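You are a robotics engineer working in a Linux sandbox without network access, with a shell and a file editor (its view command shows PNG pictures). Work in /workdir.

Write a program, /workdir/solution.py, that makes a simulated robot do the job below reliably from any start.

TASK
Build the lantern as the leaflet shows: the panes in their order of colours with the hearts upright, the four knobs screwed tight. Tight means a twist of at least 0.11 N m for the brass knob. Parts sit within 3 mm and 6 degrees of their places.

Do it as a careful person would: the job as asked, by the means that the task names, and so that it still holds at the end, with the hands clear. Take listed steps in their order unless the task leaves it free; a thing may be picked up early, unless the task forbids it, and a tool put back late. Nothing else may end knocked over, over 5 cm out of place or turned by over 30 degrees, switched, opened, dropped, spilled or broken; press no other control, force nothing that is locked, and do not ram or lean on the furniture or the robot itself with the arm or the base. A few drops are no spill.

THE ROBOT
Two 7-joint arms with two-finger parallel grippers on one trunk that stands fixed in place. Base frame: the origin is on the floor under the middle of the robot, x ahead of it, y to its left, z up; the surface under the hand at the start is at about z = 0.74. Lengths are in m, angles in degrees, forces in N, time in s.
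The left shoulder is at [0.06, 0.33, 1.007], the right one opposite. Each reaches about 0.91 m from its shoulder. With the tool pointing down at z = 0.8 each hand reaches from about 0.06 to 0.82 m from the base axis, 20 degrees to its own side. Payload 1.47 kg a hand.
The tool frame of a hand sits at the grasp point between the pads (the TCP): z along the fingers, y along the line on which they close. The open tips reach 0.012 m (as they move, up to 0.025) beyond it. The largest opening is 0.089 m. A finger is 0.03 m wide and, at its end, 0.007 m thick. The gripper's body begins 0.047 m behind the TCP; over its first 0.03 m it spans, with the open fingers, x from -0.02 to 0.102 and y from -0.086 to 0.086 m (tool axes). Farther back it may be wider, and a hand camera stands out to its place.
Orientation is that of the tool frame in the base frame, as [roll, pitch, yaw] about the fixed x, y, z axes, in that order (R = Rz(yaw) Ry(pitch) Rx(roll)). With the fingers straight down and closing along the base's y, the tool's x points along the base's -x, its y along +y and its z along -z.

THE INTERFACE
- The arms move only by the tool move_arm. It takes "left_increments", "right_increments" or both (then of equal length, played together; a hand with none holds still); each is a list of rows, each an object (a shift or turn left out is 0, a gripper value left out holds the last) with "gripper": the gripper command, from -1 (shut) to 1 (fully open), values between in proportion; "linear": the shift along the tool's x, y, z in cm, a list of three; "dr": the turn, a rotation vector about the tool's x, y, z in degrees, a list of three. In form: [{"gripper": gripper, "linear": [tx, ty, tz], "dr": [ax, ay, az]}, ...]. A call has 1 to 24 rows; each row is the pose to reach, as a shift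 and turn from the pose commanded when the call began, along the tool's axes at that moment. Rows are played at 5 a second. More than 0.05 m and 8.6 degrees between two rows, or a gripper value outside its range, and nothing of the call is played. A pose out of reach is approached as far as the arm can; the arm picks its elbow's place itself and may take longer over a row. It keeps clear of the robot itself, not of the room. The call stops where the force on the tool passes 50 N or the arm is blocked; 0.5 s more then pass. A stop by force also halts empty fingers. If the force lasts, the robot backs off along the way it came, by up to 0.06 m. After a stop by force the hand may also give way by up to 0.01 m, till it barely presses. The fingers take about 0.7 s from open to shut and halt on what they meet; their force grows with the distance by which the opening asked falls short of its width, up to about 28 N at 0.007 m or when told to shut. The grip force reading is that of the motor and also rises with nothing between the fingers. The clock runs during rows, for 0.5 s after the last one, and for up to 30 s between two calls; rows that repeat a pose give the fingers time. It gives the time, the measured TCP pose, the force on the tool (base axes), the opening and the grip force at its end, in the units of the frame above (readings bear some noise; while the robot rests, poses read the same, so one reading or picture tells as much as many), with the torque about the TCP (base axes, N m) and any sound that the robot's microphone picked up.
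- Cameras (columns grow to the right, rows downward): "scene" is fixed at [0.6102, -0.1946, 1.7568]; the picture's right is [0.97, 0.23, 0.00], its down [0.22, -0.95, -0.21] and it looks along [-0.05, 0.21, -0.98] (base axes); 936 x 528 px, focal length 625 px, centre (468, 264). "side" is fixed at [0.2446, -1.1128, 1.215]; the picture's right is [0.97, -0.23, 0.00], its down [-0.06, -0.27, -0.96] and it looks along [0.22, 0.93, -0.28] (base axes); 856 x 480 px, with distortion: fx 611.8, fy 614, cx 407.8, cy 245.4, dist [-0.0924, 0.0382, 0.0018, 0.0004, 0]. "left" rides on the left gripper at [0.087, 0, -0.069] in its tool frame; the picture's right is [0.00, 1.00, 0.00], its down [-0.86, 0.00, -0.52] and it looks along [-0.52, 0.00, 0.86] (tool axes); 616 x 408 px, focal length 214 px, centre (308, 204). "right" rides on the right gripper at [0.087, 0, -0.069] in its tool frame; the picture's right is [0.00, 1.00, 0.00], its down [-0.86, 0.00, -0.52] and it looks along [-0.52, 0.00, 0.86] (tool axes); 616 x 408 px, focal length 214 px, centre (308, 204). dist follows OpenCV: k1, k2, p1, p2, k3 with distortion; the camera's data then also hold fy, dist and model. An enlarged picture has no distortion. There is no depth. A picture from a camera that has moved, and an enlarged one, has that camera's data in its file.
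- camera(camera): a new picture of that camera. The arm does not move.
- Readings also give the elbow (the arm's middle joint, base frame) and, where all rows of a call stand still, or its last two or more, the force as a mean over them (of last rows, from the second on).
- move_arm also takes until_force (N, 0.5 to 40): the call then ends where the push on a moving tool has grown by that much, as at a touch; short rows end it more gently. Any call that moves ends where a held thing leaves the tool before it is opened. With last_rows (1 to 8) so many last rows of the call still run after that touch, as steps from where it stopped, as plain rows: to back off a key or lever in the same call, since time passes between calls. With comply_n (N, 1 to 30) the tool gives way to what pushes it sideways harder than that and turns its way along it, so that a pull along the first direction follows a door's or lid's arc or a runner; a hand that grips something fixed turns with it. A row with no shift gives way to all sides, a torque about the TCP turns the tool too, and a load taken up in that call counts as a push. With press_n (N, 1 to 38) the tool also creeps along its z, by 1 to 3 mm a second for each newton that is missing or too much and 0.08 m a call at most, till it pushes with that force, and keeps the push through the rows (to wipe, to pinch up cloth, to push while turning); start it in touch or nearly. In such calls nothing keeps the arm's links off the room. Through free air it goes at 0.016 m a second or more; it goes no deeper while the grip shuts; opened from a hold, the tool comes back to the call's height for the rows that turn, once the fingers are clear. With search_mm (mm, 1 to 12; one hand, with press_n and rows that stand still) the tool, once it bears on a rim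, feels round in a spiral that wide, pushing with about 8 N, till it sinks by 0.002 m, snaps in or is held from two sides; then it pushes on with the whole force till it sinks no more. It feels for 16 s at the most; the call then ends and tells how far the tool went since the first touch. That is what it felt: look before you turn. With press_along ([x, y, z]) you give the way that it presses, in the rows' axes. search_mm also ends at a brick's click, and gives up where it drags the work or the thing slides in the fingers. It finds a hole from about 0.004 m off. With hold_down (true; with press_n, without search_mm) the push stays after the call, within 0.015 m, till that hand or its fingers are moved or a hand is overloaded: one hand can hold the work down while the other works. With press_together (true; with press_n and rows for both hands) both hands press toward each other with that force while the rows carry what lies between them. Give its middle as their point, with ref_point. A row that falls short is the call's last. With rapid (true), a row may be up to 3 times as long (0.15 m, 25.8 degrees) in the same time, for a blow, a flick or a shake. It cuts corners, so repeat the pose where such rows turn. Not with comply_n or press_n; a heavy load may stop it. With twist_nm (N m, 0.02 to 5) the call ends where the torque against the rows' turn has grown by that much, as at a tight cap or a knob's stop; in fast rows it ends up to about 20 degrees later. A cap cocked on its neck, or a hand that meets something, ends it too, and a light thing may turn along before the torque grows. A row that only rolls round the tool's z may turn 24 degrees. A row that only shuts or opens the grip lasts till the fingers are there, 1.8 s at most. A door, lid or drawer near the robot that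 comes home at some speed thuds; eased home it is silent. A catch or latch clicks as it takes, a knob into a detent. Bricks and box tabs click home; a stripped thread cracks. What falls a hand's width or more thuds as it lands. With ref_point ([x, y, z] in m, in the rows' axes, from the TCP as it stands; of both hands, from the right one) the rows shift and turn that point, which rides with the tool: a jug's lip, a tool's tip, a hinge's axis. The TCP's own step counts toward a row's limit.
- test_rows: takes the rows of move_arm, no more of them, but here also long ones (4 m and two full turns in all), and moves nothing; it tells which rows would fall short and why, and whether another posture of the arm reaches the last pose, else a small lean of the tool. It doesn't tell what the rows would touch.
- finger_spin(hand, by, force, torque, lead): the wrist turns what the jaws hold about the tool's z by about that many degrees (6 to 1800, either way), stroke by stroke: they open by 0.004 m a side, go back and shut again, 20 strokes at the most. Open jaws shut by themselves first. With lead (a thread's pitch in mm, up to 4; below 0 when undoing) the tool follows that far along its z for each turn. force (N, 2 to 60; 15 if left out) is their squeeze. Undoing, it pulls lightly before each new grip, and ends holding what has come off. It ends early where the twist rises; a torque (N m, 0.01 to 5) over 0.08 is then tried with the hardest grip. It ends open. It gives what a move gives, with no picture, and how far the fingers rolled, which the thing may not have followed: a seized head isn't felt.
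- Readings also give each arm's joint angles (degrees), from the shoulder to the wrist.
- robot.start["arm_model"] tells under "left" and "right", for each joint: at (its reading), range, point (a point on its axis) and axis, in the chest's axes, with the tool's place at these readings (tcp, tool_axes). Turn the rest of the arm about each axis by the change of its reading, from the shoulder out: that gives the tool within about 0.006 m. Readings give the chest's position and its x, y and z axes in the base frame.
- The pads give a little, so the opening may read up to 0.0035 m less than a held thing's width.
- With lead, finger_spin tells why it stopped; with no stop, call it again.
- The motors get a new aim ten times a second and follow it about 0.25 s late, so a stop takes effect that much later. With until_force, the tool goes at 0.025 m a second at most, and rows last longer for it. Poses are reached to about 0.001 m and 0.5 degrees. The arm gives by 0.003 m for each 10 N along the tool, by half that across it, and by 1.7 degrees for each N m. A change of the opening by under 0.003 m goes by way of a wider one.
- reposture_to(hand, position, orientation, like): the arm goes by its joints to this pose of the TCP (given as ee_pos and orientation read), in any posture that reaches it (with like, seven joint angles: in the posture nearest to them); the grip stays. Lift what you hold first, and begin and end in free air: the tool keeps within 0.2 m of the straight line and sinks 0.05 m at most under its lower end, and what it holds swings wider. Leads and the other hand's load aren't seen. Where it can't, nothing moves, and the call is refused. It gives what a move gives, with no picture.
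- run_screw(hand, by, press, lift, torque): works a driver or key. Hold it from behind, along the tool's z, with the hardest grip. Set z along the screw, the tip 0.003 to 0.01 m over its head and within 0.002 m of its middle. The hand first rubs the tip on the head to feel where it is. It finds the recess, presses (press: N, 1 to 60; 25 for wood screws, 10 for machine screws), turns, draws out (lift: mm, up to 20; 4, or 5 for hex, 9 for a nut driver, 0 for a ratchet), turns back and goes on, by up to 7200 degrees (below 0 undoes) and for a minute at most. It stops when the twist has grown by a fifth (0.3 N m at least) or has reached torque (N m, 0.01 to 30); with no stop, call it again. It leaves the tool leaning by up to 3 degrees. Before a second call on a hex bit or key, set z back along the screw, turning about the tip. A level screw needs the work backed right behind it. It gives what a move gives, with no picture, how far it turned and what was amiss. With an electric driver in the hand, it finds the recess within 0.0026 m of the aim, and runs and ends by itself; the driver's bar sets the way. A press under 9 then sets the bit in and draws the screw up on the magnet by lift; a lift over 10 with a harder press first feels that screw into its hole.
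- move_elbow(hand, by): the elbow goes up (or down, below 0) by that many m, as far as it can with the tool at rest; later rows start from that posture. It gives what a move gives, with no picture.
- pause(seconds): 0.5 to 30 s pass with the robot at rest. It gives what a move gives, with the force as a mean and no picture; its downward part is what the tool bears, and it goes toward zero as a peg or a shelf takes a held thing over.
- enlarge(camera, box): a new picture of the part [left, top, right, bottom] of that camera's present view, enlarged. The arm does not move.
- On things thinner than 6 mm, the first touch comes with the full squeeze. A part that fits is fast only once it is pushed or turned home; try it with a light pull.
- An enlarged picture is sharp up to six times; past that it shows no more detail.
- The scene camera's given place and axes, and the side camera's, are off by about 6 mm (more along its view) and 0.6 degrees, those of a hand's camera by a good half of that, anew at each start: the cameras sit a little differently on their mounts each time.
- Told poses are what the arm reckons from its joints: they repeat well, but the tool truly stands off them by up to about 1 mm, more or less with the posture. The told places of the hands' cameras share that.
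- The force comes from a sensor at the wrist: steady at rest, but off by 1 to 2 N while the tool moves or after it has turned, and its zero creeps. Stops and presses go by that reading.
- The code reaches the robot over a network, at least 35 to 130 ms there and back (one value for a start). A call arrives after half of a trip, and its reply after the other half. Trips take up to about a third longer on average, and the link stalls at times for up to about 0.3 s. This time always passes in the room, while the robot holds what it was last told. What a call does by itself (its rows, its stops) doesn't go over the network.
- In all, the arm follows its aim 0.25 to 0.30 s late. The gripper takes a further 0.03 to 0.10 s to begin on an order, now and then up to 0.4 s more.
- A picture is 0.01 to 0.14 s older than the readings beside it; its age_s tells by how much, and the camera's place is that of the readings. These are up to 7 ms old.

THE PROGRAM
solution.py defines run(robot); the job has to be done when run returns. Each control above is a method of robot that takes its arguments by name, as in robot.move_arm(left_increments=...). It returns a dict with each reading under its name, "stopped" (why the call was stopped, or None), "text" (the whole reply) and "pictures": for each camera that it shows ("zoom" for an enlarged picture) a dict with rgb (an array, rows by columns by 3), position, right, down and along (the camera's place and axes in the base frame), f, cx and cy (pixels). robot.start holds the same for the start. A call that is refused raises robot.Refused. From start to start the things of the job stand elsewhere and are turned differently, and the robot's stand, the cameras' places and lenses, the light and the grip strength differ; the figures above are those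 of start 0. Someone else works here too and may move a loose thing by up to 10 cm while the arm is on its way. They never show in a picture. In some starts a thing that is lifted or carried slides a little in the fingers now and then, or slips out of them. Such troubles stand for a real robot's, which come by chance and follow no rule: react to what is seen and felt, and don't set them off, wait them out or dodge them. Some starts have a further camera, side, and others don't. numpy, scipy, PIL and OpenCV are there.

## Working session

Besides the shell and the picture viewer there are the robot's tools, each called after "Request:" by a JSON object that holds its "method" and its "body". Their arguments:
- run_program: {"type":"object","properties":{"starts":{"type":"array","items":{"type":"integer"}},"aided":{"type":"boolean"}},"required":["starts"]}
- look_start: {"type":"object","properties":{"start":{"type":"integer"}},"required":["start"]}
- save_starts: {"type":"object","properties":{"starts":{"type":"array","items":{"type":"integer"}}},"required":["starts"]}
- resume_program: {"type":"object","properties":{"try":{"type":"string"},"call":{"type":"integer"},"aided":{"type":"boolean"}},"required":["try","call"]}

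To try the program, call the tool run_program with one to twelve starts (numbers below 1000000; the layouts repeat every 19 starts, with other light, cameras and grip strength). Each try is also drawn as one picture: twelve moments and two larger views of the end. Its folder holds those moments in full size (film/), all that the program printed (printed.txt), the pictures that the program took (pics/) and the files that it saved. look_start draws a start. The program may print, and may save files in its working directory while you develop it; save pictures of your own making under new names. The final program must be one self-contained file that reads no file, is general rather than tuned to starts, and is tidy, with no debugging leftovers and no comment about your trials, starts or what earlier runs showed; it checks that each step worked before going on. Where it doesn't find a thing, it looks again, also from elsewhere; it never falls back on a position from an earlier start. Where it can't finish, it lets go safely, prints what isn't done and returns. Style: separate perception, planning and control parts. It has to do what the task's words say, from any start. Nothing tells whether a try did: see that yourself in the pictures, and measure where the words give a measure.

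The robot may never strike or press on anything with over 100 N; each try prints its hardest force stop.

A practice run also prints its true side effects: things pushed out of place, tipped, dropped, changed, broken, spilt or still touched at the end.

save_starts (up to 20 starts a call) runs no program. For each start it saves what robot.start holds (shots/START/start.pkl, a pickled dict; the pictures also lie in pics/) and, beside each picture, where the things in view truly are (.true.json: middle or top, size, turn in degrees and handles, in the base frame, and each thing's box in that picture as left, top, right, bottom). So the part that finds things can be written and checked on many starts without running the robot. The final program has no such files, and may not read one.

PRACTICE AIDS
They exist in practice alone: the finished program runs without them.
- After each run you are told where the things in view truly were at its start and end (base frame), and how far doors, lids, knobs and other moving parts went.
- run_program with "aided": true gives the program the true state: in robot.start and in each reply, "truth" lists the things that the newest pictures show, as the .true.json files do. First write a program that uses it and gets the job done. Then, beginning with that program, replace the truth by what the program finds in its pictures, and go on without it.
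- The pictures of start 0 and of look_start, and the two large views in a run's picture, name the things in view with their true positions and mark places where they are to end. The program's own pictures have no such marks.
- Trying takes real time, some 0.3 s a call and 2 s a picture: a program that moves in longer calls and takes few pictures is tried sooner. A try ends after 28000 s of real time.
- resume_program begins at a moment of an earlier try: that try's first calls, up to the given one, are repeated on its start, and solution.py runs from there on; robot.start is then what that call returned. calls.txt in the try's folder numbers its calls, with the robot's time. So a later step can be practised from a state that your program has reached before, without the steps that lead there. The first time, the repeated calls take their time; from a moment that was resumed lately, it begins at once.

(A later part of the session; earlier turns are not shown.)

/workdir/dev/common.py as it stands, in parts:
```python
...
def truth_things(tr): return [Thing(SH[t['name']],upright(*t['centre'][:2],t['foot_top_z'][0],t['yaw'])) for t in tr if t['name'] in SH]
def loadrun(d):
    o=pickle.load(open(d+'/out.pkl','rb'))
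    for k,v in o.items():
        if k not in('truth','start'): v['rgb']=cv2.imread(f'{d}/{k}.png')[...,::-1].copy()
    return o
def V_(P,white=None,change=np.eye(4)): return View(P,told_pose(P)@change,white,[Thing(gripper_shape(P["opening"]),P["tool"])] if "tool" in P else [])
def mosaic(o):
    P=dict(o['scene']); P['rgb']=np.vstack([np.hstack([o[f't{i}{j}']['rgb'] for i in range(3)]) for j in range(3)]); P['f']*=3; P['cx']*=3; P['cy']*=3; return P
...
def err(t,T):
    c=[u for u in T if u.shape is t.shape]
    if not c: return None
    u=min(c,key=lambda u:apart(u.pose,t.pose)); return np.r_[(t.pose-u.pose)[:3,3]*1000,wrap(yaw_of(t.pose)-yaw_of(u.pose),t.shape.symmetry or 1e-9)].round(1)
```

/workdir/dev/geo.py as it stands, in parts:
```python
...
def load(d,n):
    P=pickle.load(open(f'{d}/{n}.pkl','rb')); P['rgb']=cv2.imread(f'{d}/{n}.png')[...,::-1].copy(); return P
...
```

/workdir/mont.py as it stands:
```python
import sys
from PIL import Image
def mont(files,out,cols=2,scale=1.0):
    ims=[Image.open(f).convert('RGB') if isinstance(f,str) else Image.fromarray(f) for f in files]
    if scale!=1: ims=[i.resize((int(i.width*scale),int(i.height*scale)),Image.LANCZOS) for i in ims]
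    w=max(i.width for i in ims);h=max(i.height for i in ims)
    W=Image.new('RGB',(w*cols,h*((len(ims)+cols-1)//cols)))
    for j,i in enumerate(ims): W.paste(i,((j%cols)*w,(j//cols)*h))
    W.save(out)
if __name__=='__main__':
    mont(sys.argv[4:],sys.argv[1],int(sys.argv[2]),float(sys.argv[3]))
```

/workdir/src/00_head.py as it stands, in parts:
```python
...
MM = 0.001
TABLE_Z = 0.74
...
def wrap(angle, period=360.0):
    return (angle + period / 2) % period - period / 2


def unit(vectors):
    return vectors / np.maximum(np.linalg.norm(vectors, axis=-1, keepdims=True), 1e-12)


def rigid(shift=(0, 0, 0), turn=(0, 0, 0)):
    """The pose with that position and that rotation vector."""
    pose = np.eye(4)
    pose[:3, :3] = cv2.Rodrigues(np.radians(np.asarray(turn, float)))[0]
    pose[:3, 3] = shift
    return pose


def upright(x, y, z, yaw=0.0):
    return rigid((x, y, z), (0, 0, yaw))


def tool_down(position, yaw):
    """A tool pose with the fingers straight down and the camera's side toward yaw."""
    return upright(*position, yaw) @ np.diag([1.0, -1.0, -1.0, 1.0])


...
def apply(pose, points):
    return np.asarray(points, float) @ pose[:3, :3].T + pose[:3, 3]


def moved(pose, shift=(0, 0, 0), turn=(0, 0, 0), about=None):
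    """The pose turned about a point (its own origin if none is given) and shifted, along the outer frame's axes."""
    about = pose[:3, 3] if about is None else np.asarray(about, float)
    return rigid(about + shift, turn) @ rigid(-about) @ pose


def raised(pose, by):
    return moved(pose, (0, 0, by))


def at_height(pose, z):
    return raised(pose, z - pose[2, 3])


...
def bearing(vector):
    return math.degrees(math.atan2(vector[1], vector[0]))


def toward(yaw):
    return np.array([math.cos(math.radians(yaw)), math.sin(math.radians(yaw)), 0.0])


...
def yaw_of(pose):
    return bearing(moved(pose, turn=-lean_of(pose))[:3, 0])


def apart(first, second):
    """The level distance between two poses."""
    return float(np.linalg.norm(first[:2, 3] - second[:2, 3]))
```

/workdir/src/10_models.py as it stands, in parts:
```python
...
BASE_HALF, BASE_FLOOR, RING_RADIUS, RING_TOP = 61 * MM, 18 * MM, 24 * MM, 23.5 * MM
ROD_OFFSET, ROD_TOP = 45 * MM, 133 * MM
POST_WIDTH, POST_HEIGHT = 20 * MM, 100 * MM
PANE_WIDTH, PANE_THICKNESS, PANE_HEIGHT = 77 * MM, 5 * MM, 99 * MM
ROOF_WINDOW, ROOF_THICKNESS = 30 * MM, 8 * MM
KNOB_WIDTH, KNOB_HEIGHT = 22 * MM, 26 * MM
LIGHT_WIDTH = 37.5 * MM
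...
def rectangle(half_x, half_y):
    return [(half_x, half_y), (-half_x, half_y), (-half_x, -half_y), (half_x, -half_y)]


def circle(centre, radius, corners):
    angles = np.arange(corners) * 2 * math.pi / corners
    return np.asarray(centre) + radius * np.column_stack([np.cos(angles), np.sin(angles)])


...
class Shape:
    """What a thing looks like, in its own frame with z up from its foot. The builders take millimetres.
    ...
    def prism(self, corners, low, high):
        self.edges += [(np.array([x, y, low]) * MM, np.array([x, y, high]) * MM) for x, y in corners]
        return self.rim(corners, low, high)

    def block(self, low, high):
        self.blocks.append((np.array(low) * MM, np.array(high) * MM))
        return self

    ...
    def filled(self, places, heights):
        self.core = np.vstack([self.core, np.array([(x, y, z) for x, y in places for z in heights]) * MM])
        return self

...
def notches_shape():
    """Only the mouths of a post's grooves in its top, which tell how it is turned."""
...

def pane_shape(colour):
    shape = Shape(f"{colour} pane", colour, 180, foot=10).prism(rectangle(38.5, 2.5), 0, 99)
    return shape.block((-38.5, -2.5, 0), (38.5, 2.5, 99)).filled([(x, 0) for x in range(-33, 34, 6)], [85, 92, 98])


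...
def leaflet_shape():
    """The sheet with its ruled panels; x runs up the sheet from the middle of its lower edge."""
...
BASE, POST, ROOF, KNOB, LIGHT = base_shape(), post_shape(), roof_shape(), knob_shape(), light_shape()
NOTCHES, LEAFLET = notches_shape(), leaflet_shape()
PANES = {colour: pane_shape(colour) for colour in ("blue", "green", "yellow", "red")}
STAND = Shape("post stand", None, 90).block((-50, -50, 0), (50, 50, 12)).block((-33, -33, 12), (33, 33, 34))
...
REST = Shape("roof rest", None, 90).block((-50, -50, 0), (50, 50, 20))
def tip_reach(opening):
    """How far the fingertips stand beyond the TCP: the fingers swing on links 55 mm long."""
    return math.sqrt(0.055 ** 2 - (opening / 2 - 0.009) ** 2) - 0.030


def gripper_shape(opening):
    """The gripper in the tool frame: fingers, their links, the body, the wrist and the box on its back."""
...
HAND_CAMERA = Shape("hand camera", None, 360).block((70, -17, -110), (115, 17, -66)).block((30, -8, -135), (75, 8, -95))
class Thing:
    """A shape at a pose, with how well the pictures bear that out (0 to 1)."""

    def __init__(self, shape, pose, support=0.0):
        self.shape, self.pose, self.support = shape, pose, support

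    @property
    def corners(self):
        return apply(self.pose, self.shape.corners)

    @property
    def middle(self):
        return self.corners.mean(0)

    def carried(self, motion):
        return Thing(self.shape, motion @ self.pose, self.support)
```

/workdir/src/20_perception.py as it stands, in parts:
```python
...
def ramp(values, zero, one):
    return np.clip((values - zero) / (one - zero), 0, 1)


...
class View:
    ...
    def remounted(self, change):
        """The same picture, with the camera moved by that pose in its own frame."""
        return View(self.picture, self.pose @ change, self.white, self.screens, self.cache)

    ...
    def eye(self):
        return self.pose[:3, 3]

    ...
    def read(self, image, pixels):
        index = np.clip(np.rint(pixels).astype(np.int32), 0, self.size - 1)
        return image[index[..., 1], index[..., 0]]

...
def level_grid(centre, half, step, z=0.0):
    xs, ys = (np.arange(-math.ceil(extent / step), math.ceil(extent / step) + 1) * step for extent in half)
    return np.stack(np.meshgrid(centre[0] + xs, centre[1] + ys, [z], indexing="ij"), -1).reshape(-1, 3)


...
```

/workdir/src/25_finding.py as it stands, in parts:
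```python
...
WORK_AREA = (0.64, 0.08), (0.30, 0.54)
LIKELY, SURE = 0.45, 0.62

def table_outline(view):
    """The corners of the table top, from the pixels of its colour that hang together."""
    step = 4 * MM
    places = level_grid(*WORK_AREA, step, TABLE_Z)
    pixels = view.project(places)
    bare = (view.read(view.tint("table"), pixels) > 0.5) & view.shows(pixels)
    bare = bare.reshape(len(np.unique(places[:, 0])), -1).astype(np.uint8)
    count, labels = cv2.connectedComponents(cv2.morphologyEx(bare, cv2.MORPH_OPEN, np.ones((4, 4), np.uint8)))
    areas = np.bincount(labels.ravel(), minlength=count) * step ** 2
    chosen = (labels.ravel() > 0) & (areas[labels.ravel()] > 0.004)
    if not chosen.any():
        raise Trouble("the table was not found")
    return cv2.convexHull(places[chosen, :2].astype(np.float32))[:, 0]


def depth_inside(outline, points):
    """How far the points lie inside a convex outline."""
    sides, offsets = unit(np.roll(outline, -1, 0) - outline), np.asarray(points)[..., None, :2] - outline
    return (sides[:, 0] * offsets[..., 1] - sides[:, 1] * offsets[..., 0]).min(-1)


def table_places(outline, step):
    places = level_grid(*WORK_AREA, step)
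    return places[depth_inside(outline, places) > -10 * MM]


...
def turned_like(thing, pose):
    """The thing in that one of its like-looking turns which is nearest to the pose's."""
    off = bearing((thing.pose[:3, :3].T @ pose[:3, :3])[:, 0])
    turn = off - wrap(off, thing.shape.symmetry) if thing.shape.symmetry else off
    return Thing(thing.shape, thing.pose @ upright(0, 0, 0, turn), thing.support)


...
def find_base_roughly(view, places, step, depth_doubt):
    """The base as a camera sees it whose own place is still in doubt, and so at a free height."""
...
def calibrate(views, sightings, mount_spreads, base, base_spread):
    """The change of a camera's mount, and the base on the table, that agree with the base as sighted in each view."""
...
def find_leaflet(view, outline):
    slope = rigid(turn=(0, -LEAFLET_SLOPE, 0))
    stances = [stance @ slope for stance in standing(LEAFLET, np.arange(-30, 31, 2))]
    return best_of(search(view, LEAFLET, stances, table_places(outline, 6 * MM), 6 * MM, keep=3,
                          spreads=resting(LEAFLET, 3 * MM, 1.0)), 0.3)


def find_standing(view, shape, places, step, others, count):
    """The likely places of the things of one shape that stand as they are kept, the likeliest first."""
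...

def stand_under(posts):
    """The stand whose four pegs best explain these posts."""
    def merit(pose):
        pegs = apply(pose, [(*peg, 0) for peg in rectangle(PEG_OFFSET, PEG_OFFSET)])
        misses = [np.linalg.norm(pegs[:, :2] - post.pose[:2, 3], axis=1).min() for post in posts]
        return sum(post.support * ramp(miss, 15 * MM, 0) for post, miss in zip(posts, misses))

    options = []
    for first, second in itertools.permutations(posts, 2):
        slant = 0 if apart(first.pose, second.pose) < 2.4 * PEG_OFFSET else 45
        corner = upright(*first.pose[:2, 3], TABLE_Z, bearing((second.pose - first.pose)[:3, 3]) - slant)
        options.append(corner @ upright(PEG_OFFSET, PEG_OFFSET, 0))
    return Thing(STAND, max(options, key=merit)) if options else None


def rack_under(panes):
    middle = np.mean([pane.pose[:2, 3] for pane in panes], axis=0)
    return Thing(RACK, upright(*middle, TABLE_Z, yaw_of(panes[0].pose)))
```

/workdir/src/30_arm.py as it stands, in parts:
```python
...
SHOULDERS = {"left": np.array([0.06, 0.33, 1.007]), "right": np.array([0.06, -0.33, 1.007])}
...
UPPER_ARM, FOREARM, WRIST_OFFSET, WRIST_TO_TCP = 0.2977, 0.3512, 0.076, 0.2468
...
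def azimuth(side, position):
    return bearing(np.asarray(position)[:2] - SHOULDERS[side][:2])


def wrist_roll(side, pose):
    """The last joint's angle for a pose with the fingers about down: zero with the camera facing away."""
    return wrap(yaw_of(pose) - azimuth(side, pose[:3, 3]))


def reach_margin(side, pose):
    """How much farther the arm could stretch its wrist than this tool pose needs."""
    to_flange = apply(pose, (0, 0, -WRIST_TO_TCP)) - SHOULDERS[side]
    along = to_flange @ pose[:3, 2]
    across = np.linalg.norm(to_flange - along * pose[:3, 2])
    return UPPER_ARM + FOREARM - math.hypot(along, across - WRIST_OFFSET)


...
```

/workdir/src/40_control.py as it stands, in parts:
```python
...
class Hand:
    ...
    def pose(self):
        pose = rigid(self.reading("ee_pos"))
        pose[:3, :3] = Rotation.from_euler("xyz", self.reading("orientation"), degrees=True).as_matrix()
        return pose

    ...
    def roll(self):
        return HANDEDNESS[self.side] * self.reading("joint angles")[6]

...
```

View /workdir/v/a.png

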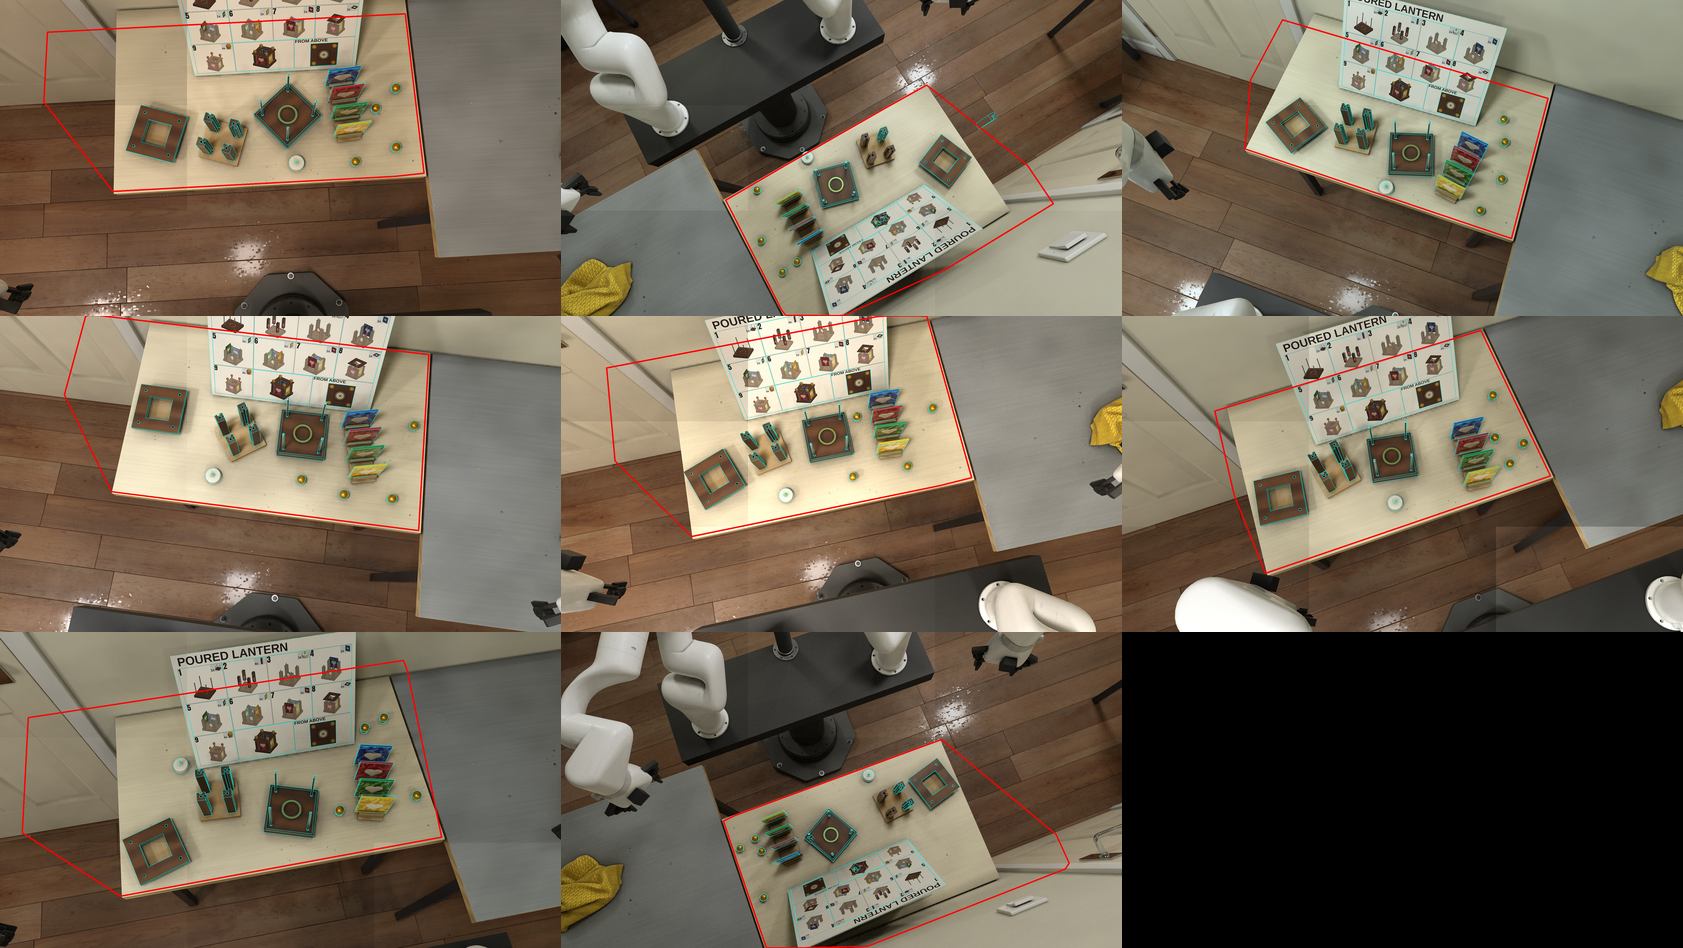

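```bash
cd /workdir && python3 - <<'E'
p='src/10_models.py'; s=open(p).read()
s=s.replace('''def pane_shape(colour):''','''def full_stand_shape():
    """The four posts on their stand."""
    shape = Shape("posts", "wood", 90)
    for x, y in rectangle(30, 30):
        shape.prism([(x + dx, y + dy) for dx, dy in rectangle(10, 10)], 12, 112)
        shape.block((x - 10, y - 10, 12), (x + 10, y + 10, 112)).filled([(x, y)], [40, 75, 110])
    return shape


def pane_shape(colour):''').replace("NOTCHES, LEAFLET = notches_shape(), leaflet_shape()","NOTCHES, FULL_STAND, LEAFLET = notches_shape(), full_stand_shape(), leaflet_shape()")
open(p,'w').write(s)
p='src/25_finding.py'; s=open(p).read()
s=s.replace('''    """The corners of the table top, from the pixels of its colour that hang together."""''','''    """The corners of the table top, from the front strip of what has its colour; walls of that colour lie behind."""''')
s=s.replace('''    return cv2.convexHull(places[chosen, :2].astype(np.float32))[:, 0]
''','''    points = places[chosen, :2]
    hull = cv2.convexHull(points.astype(np.float32))[:, 0]
    sides = np.roll(hull, -1, 0) - hull
    along = -unit(sides[sides[:, 1].argmin()])
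    back = np.array([along[1], -along[0]])
    front = (points @ back).min()
    right, left = np.percentile(points[points @ back < front + 0.15] @ along, (0, 100))
    corners = ((front, right), (front + TABLE_DEPTH, right), (front + TABLE_DEPTH, left), (front, left))
    return np.array([depth * back + width * along for depth, width in corners])
''').replace("LIKELY, SURE =","TABLE_DEPTH = 0.42\nLIKELY, SURE =")
s=s.replace('''def table_places(outline, step):
    places = level_grid(*WORK_AREA, step)
    return places[depth_inside(outline, places) > -10 * MM]
''','''def footprint(thing):
    return cv2.convexHull(thing.corners[:, :2].astype(np.float32))[:, 0]


def table_places(outline, step, taken=()):
    places = level_grid(*WORK_AREA, step)
    places = places[depth_inside(outline, places) > -10 * MM]
    for thing in taken:
        places = places[depth_inside(footprint(thing), places) < 0]
    return places
''')
a=s.index('def stand_under'); b=s.index('def rack_under')
s=s[:a]+s[b:]
open(p,'w').write(s)
E
cat > /tmp/t.py <<'E'
exec(open('dev/common.py').read())
for d in sorted(glob.glob('runs/006_*')):
    o=loadrun(d); T=truth_things(o['truth']); V=V_(mosaic(o)); t=time.time(); PP=[x for x in T if x.shape is POST]; T.append(Thing(FULL_STAND,upright(*np.mean([x.pose[:2,3] for x in PP],0),.74,yaw_of(PP[0].pose))))
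    b=find_base_roughly(V,table_places(table_outline(V),.005),.005,.015); tb=[x for x in T if x.shape is BASE][0]
    ch,b2=calibrate([V],[b],[.006,.006,.015,.6,.6,.6],tb,.0003); V=V.remounted(ch); ol=table_outline(V); t1=time.time()-t; lf=find_leaflet(V,ol)
    print(d[-7:],ol[[0,3]].ravel(),lf.pose[:2,3],'%.1fs %.1fs'%(t1,time.time()-t-t1),end=''); A=[lf,b2]; t=time.time(); line=''
    for sh,n in [(ROOF,1),(FULL_STAND,1),(LIGHT,1)]:
        st=.004 
        r=find_standing(V,sh,table_places(ol,st,A),st,A,n); A+=r[:n]
        line+=' | %s '%sh.name[:4]+' '.join('%.2f%s'%(x.support,(lambda e:'(%.0f)'%np.hypot(*e[:2])+('T' if abs(e[3])>20 else '') if abs(e[:2]).max()<15 else 'X')(err(x,T))) for x in r[:n+2])
    print(line,'%.1fs'%(time.time()-t))
E
timeout 550 python3 /tmp/t.py
```

```text
start11 [ 0.5  -0.34  0.5   0.44] [0.79 0.02] 5.8s 4.1s | roof 0.97(1) | post 0.93(0) 0.49X | tea  0.77(0) 6.1s
start13 [ 0.4  -0.29  0.39  0.49] [0.68 0.08] 4.4s 5.7s | roof 0.99(4) | post 0.62(2) | tea  0.68(1) 0.58X 0.45X 4.5s
start18 [ 0.5  -0.24  0.5   0.54] [0.78 0.15] 5.0s 6.0s | roof 1.00(1) | post 0.94(1) | tea  0.84(0) 4.9s
start24 [ 0.45 -0.34  0.45  0.44] [0.75 0.02] 5.3s 4.2s | roof 0.99(1) | post 0.89(1) | tea  0.76(1) 5.9s
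_start3 [ 0.4  -0.34  0.4   0.44] [0.7  0.03] 5.1s 5.2s | roof 0.99(1) 0.50X | post 0.92(0) 0.48X | tea  0.87(1) 4.9s
start31 [ 0.45 -0.19  0.45  0.59] [0.74 0.17] 4.8s 5.2s | roof 0.99(1) 0.52X | post 0.94(1) 0.50X | tea  0.91(0) 4.4s
start35 [ 0.4  -0.39  0.4   0.39] [ 0.69 -0.04] 5.3s 6.1s | roof 1.00(1) | post 0.91(1) | tea  0.85(1) 5.6s
_start8 [ 0.4  -0.4   0.4   0.39] [ 0.68 -0.06] 4.3s 4.1s | roof 0.96(3) | post 0.81(2) 0.47X | tea  0.67(2) 4.3s
```

```bash
cd /workdir && cat >> src/30_arm.py <<'E'


def reach_radius(z):
    """How far from its shoulder a hand reaches at that height with the fingers down."""
    return math.sqrt((UPPER_ARM + FOREARM) ** 2 - (z + WRIST_TO_TCP - SHOULDERS["left"][2]) ** 2) + WRIST_OFFSET


def within_reach(side, pose, margin=4 * MM):
    """The pose, drawn toward the shoulder as far as the arm needs."""
    inward = -toward(azimuth(side, pose[:3, 3]))
    for _ in range(4):
        pose = moved(pose, inward * max(0.0, margin - reach_margin(side, pose)))
    return pose
E
cat > src/35_planning.py <<'E'
# ======================================================================================================================
# Planning: the order of the steps, grasps, free places and routes
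# ======================================================================================================================

# A part's place in the base's frame, and from how high above it the part is let down.
Slot = namedtuple("Slot", "name shape pose entry")
# The tool's pose in a thing's frame, the width held, the opening before and after, and how much it is disliked.
Grasp = namedtuple("Grasp", "pose width opening cost")
# Which hand takes a thing with which grasp, and its tool poses for picking and placing.
Transfer = namedtuple("Transfer", "side grasp pick place cost")

MOST_ROLL = 168
SIGHTING_GAP = 20 * MM


def leaflet_steps():
    """The leaflet's steps 2 to 9. The base's x axis points away from the robot."""
    def on_rod(corner, z):
        return upright(0, 0, z, 90 * corner) @ upright(ROD_OFFSET, ROD_OFFSET, 0, 180)

    def in_wall(wall):
        return upright(0, 0, BASE_FLOOR, wall) @ upright(ROD_OFFSET, 0, 0, 90)

    corners = {"back left": 0, "back right": 3, "front right": 2, "front left": 1}
    walls = {"blue": 0, "green": 90, "yellow": -90, "red": 180}
    eaves, top = BASE_FLOOR + POST_HEIGHT, BASE_FLOOR + POST_HEIGHT + ROOF_THICKNESS
    return [*(Slot(f"{name} post", POST, on_rod(k, BASE_FLOOR), ROD_TOP - BASE_FLOOR) for name, k in corners.items()),
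            Slot("tea light", LIGHT, upright(0, 0, BASE_FLOOR), RING_TOP - BASE_FLOOR),
            *(Slot(f"{colour} pane", PANES[colour], in_wall(wall), POST_HEIGHT) for colour, wall in walls.items()),
            Slot("roof frame", ROOF, upright(0, 0, eaves), ROD_TOP - eaves),
            *(Slot(f"{name} knob", KNOB, on_rod(k, top), ROD_TOP - top) for name, k in corners.items())]


class Bench:
    """What is believed to be on the table: the lantern so far, the loose parts, their holders and the leaflet."""

    def __init__(self):
        self.table = self.leaflet = self.base = None
        self.holders, self.loose, self.built = [], [], {}

    @property
    def lantern(self):
        return [self.base, *self.built.values()]

    @lantern.setter
    def lantern(self, things):
        self.base, self.built = things[0], dict(zip(self.built, things[1:]))

    def things(self, but=()):
        everything = [self.leaflet, *self.lantern, *self.holders, *self.loose]
        return [thing for thing in everything if thing is not None and thing not in but]

    def place_of(self, slot):
        return self.base.pose @ slot.pose

    @property
    def skyline(self):
        """A height at which one passes over everything but the leaflet."""
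        return max(thing.corners[:, 2].max() for thing in self.things(but=[self.leaflet])) + 13 * MM


def boxes_of(things):
    """The centres, axes and half sizes of all the things' boxes."""
    boxes = [(apply(thing.pose, (low + high) / 2), thing.pose[:3, :3], (high - low) / 2)
             for thing in things for low, high in thing.shape.bulk]
    return [np.array(column) for column in zip(*boxes)]


def gap_between(first, second):
    """A lower bound of the distance between two sets of boxes."""
    def along_axes(own, other):
        (centres, axes, halves), (other_centres, other_axes, other_halves) = own, other
        offsets = np.einsum("ikp,ijk->ijp", axes, other_centres[None] - centres[:, None])
        spans = np.einsum("ijpq,jq->ijp", np.abs(np.einsum("ikp,jkq->ijpq", axes, other_axes)), other_halves)
        return np.linalg.norm(np.maximum(np.abs(offsets) - halves[:, None] - spans, 0), axis=2)

    return float(np.maximum(along_axes(first, second), along_axes(second, first).T).min())


def room_for_hand(tool, opening, obstacles):
    tool = raised(tool, 4 * MM)
    return gap_between(boxes_of([Thing(gripper_shape(opening), tool), Thing(HAND_CAMERA, tool)]), obstacles)


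def pinch(point, yaw, tilt, depth, width, slack, cost=0.0):
    """A grasp whose fingertips go by that depth past a point, leaning by tilt about the line on which they close."""
    pose = tool_down(np.array(point) * MM, yaw) @ rigid(turn=(0, tilt, 0)) @ rigid((0, 0, depth * MM - tip_reach(width)))
    return Grasp(pose, width, width + slack * MM, cost + abs(tilt) / 5)


def grasps_of(shape, tilts):
    """Grasps from above on a standing thing, the best liked first."""
    def over_table(height, tilt, spare):
        return (height - spare - 15 * abs(math.sin(math.radians(tilt)))) / math.cos(math.radians(tilt))

    if shape is POST:
        grasps = [pinch((0, 0, 82), yaw, tilt, 17, POST_WIDTH, 18) for yaw in (0, 90, 180, 270) for tilt in tilts]
    elif shape is ROOF:
        bar = BASE_HALF - ROOF_WINDOW
        grasps = [pinch((0, way * 45.5, 8), 0, 0, 6.8, bar, 16) for way in (1, -1)]
    elif shape is KNOB:
        grasps = [pinch((0, 0, 15.5), 0, tilt, min(11, over_table(15.5, tilt, 2.5)), KNOB_WIDTH, slack, cost)
                  for tilt in tilts for slack, cost in ((16, 0), (7, 1))]
    elif shape is LIGHT:
        grasps = [pinch((0, 0, 14), 0, tilt, min(6, over_table(14, tilt, 2.5)), LIGHT_WIDTH, slack, cost)
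                  for tilt in tilts for slack, cost in ((14, 0), (7, 1))]
    elif shape is BASE:
        grasps = [pinch((0, 0, 23.5), 0, 0, 4.8, 2 * RING_RADIUS - MM, 18)]
    else:
        grasps = [pinch((0, 0, 83), 0, tilt, 17, PANE_THICKNESS, 19) for tilt in tilts]
    return sorted(grasps, key=lambda grasp: grasp.cost)


def like_poses(shape, pose):
    """The poses in which the thing looks just as it does in the given one."""
    return [pose @ upright(0, 0, 0, turn) for turn in range(0, 360, shape.symmetry or 15)]


def awkwardness(side, tool, opening, obstacles, rise):
    """How much a tool pose is disliked; infinite if it can't be taken or left upward by that rise."""
    reach, roll = reach_margin(side, raised(tool, rise)), abs(wrist_roll(side, tool))
    if reach < 0 or roll > MOST_ROLL:
        return math.inf
    room = room_for_hand(tool, opening, obstacles)
    if room < 2 * MM:
        return math.inf
    return float(3 * ramp(reach, 15 * MM, 0) + 3 * ramp(room, 8 * MM, 2 * MM) + ramp(room, 25 * MM, 0))


def plan_transfer(bench, thing, goals, rise, rolls, tilts=(0,), facing=None):
    """The best way to bring a thing to one of the goal poses, from that rise above it, or None.

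    rolls gives the present wrist roll of each hand that may do it; facing is a point for the camera at the goal.
    """
    obstacles, best = boxes_of(bench.things(but=[thing])), None
    for grasp, (side, roll) in itertools.product(grasps_of(thing.shape, tilts), rolls.items()):
        if best and best.cost < grasp.cost:
            break

        def options(poses, height):
            tools = [like @ grasp.pose for pose in poses for like in like_poses(thing.shape, pose)]
            rated = [(awkwardness(side, tool, grasp.opening, obstacles, height), wrist_roll(side, tool), tool)
                     for tool in tools]
            return [option for option in rated if option[0] < math.inf]

        picks = options([thing.pose], 25 * MM)
        for (first, start, pick), (second, end, place) in itertools.product(picks, picks and options(goals, rise)):
            cost = grasp.cost + first + second + (abs(start - roll) + abs(end - start)) / 400
            if facing is not None:
                cost += 0.5 * (1 - unit(facing[:2] - place[:2, 3]) @ place[:2, 0])
            if best is None or cost < best.cost:
                best = Transfer(side, grasp, pick, place, cost)
    return best


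def free_places(bench, thing, room, kept_clear=()):
    """Places on the table with that much room around them."""
    places = level_grid(*WORK_AREA, 10 * MM, TABLE_Z)
    places = places[depth_inside(bench.table, places) > room]
    for outline in [*map(footprint, bench.things(but=[thing])), *kept_clear]:
        places = places[depth_inside(outline, places) < -room]
    return places


def handy_places(places, sides, near, count=6):
    """A few of the places, apart from each other, that those hands reach well, those near the point first."""
    for side in sides:
        places = places[np.linalg.norm(places[:, :2] - SHOULDERS[side][:2], axis=1) < reach_radius(0.95) - 20 * MM]
    chosen = []
    for place in places[np.argsort(np.linalg.norm(places[:, :2] - near[:2], axis=1))]:
        if len(chosen) < count and all(np.linalg.norm(place - other) > 30 * MM for other in chosen):
            chosen.append(place)
    return chosen


def overstretch(base, shifts):
    """For each shift of the base, by how much the left hand's posts and the right hand's parts lie too far out."""
    def beyond(side, points, z):
        points = apply(base.pose, [(x, y, 0) for x, y in points])[:, :2] + shifts[:, None, :2]
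        farthest = np.linalg.norm(points - SHOULDERS[side][:2], axis=2).max(1)
        return np.maximum(farthest - reach_radius(z) + 20 * MM, 0)

    rods, walls = rectangle(ROD_OFFSET, ROD_OFFSET), circle((0, 0), ROD_OFFSET, 4)
    return np.hypot(beyond("left", rods, 0.985), np.maximum(beyond("right", walls, 0.98), beyond("right", rods, 0.94)))


def plan_base_shift(bench):
    """How to slide the base to where both hands reach it: the shift, the swept area and the small parts in the way."""
    base = bench.base
    shifts = level_grid((0, 0), (0.2, 0.2), 5 * MM)
    outline = footprint(base)
    costs = (overstretch(base, shifts) / (25 * MM)) ** 2 + np.linalg.norm(shifts, axis=1) + 0.04 * shifts.any(1)
    costs += 10 * np.maximum(15 * MM - depth_inside(bench.table, outline + shifts[:, None, :2]).min(1), 0)
    ways = np.linspace(0, 1, 16)[:, None, None] * shifts
    crossed = {}
    for thing in bench.things(but=bench.lantern):
        touching = cv2.convexHull((footprint(thing)[:, None] - outline).reshape(-1, 2))[:, 0]
        gaps = -depth_inside(touching, ways)
        small = thing.shape in (KNOB, LIGHT)
        hit = gaps.min(0) < min((14 if small else 7) * MM, gaps[0, 0] - MM)
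        costs += hit * (0.08 if small else 100) + 0.03 * ramp(gaps[-1], 25 * MM, 0)
        if small:
            crossed[thing] = hit
    best = costs.argmin()
    swept = cv2.convexHull(np.vstack([outline, outline + shifts[best, :2]]).astype(np.float32))[:, 0]
    return shifts[best], swept, [thing for thing, hit in crossed.items() if hit[best]]


def plan_route(bench, side, start, goal, hang):
    """Stations from one tool pose to another over everything, for a load that hangs that far under the TCP.

    The hand crosses and turns in front of the leaflet, which is higher than the way.
    """
    z = bench.skyline + hang
    up, over = (within_reach(side, at_height(pose, max(z, pose[2, 3]))) for pose in (start, goal))
    turning = abs(wrap(yaw_of(goal) - yaw_of(start)))
    stations = [within_reach(side, at_height(start, min(up[2, 3], start[2, 3] + 25 * MM)), 0)] \
        if apart(start, up) > MM else []
    stations.append(up)
    if bench.leaflet and (turning > 20 or apart(start, goal) > 30 * MM):
        back = toward(bearing(bench.leaflet.pose[:3, 0]))
        for pose in (up, over):
            stations.append(moved(pose, -back * max(0.0, (pose - bench.leaflet.pose)[:3, 3] @ back + 20 * MM)))
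    stations += [over, goal]
    return [station for before, station in zip([start, *stations], stations)
            if station is goal or not np.allclose(before, station, atol=0.3 * MM)]
E
cat >> dev/common.py <<'E'
import json
def truth_bench(s):
    T={}
    for f in glob.glob(f'shots/{s}/pics/*.true.json'):
        d=json.load(open(f)); d=d if isinstance(d,list) else d['things']
        for t in d: T[(t['name'],tuple(t['centre']))]=t
    A=truth_things(T.values()); b=Bench(); b.base=[t for t in A if t.shape is BASE][0]; b.base=turned_like(b.base,np.eye(4)); b.loose=[t for t in A if t.shape is not BASE]
    PP=[t for t in A if t.shape is POST]; r=[t for t in A if t.shape is ROOF][0]
    b.holders=[Thing(STAND,upright(*np.mean([x.pose[:2,3] for x in PP],0),.74,yaw_of(PP[0].pose))),rack_under([t for t in A if 'pane' in t.shape.name]),Thing(REST,at_height(r.pose,.74))]
    return b
E
cat > /tmp/t.py <<'E'
exec(open('dev/common.py').read())
import os
ims=[]; C=pickle.load(open('dev/tables.pkl','rb')) if os.path.exists('dev/tables.pkl') else {}
for s in range(19):
    b=truth_bench(s)
    if s not in C:
        V=V_(pickle.load(open(f'shots/{s}/start.pkl','rb'))['pictures']['scene']); lf=find_leaflet(V,np.array([[.6,-.2],[.85,-.2],[.85,.3],[.6,.3]])); C[s]=lf.pose; pickle.dump(C,open('dev/tables.pkl','wb'))
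    b.leaflet=Thing(LEAFLET,C[s]); b.table=C[s][:2,3]+np.array([[-.287,-.36],[.13,-.36],[.13,.42],[-.287,.42]])
    t=time.time(); sh,sw,way=plan_base_shift(b); line='%2d shift %s over %.0f way %s'%(s,(sh[:2]*1000).round(),1000*overstretch(b.base,sh[None])[0],[w.shape.name for w in way])
    im=np.full((300,480,3),255,np.uint8); px=lambda p:np.int32((np.array([.62,.95])-p[:,::-1])*460)
    for th in b.things(): cv2.polylines(im,[px(footprint(th))],True,(0,0,0),1)
    cv2.polylines(im,[px(b.table)],True,(0,150,0),1); b.base=b.base.carried(rigid(sh)); cv2.polylines(im,[px(footprint(b.base))],True,(255,0,0),2); cv2.putText(im,str(s),(5,20),0,.7,(0,0,0)); ims.append(im)
    for sl in leaflet_steps():
        c=[x for x in b.loose if x.shape is sl.shape]
        if not c: line+=' ?'; continue
        th=c[0]; tr=plan_transfer(b,th,[b.place_of(sl)],sl.entry+SIGHTING_GAP,{'left':0,'right':0})
        line+=' '+(sl.shape.name[:4].upper() if tr is None else '%s%.0f'%(tr.side[0],tr.cost)); b.loose.remove(th); b.built[sl.name]=Thing(sl.shape,b.place_of(sl))
    print(line,'%.1fs'%(time.time()-t))
mont(ims,'v/a.png',4,1)
E
timeout 550 python3 /tmp/t.py
```

```text
 0 shift [-35.   0.] over 0 way [] l1 l1 l1 l1 r5 r1 r1 l0 r1 l2 KNOB r1 r1 r1 0.7s
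 1 shift [-80. -35.] over 0 way ['tea light'] l1 l1 l1 l1 TEA  r1 r1 l1 r0 l2 r1 KNOB r1 r1 0.6s
 2 shift [-20. -15.] over 1 way [] l1 l1 l1 l1 r1 r1 l1 l1 l0 l2 r4 r1 r1 r1 0.8s
 3 shift [-30.   0.] over 0 way [] l1 l1 l1 l1 l1 r1 l1 l1 r0 l2 KNOB r1 KNOB r1 0.6s
 4 shift [-25. -30.] over 1 way [] l1 l1 l1 l1 l2 r1 l1 l1 r0 l2 KNOB l1 r1 KNOB 0.7s
 5 shift [-110.    5.] over 1 way ['knob'] l1 l1 l1 l1 l1 r1 r1 r1 r1 l2 r1 l4 r1 KNOB 0.8s
 6 shift [-55. -25.] over 0 way ['knob'] l1 l1 l1 l1 l1 r1 r1 l0 r1 l1 r1 r1 KNOB r1 0.6s
 7 shift [-100.   20.] over 2 way ['tea light'] l1 r1 l1 l1 TEA  r1 l1 l1 l0 l2 r1 r1 KNOB KNOB 0.6s
 8 shift [-35.  35.] over 0 way [] l1 l1 l1 r1 r1 r1 r1 l1 r0 l2 r1 r1 r1 r1 0.7s
 9 shift [-20. -15.] over 0 way [] l1 l1 l1 l1 r1 r1 l1 l1 l0 l2 KNOB r1 l3 r1 0.8s
10 shift [0. 0.] over 0 way [] l1 l1 l1 l1 l1 r1 l1 l1 r1 l2 l6 l1 r1 l1 0.8s
11 shift [-90.  20.] over 2 way ['tea light'] l1 l1 l1 l1 TEA  r3 r1 r1 r0 l2 r1 r1 r1 r1 0.6s
12 shift [-140.  -80.] over 4 way ['tea light'] l1 l2 l1 l1 l2 r1 r1 r1 l0 l2 r1 l1 l1 r1 0.7s
13 shift [0. 0.] over 0 way [] l1 l1 l1 r1 l2 r1 l1 l1 l0 l2 r1 r1 r1 r1 0.6s
14 shift [-30. -15.] over 1 way [] l1 l1 l1 l1 r2 r1 l1 l1 r0 l2 r1 KNOB r1 r1 0.6s
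15 shift [-25. -20.] over 2 way ['knob'] l1 l1 l1 l1 r1 r1 l1 l1 l0 l2 KNOB r1 l1 KNOB 0.7s
16 shift [0. 0.] over 0 way [] l1 l1 l1 l1 l2 r1 r1 r1 r0 l2 r1 KNOB KNOB r1 0.6s
17 shift [0. 0.] over 0 way [] l1 l1 l1 r1 r1 r1 r1 r1 r0 l2 r1 r1 r1 r1 0.7s
18 shift [-90. -25.] over 1 way ['tea light'] l1 l1 l1 l1 TEA  r1 r1 r1 r0 l2 r1 r1 r2 KNOB 0.6s
```

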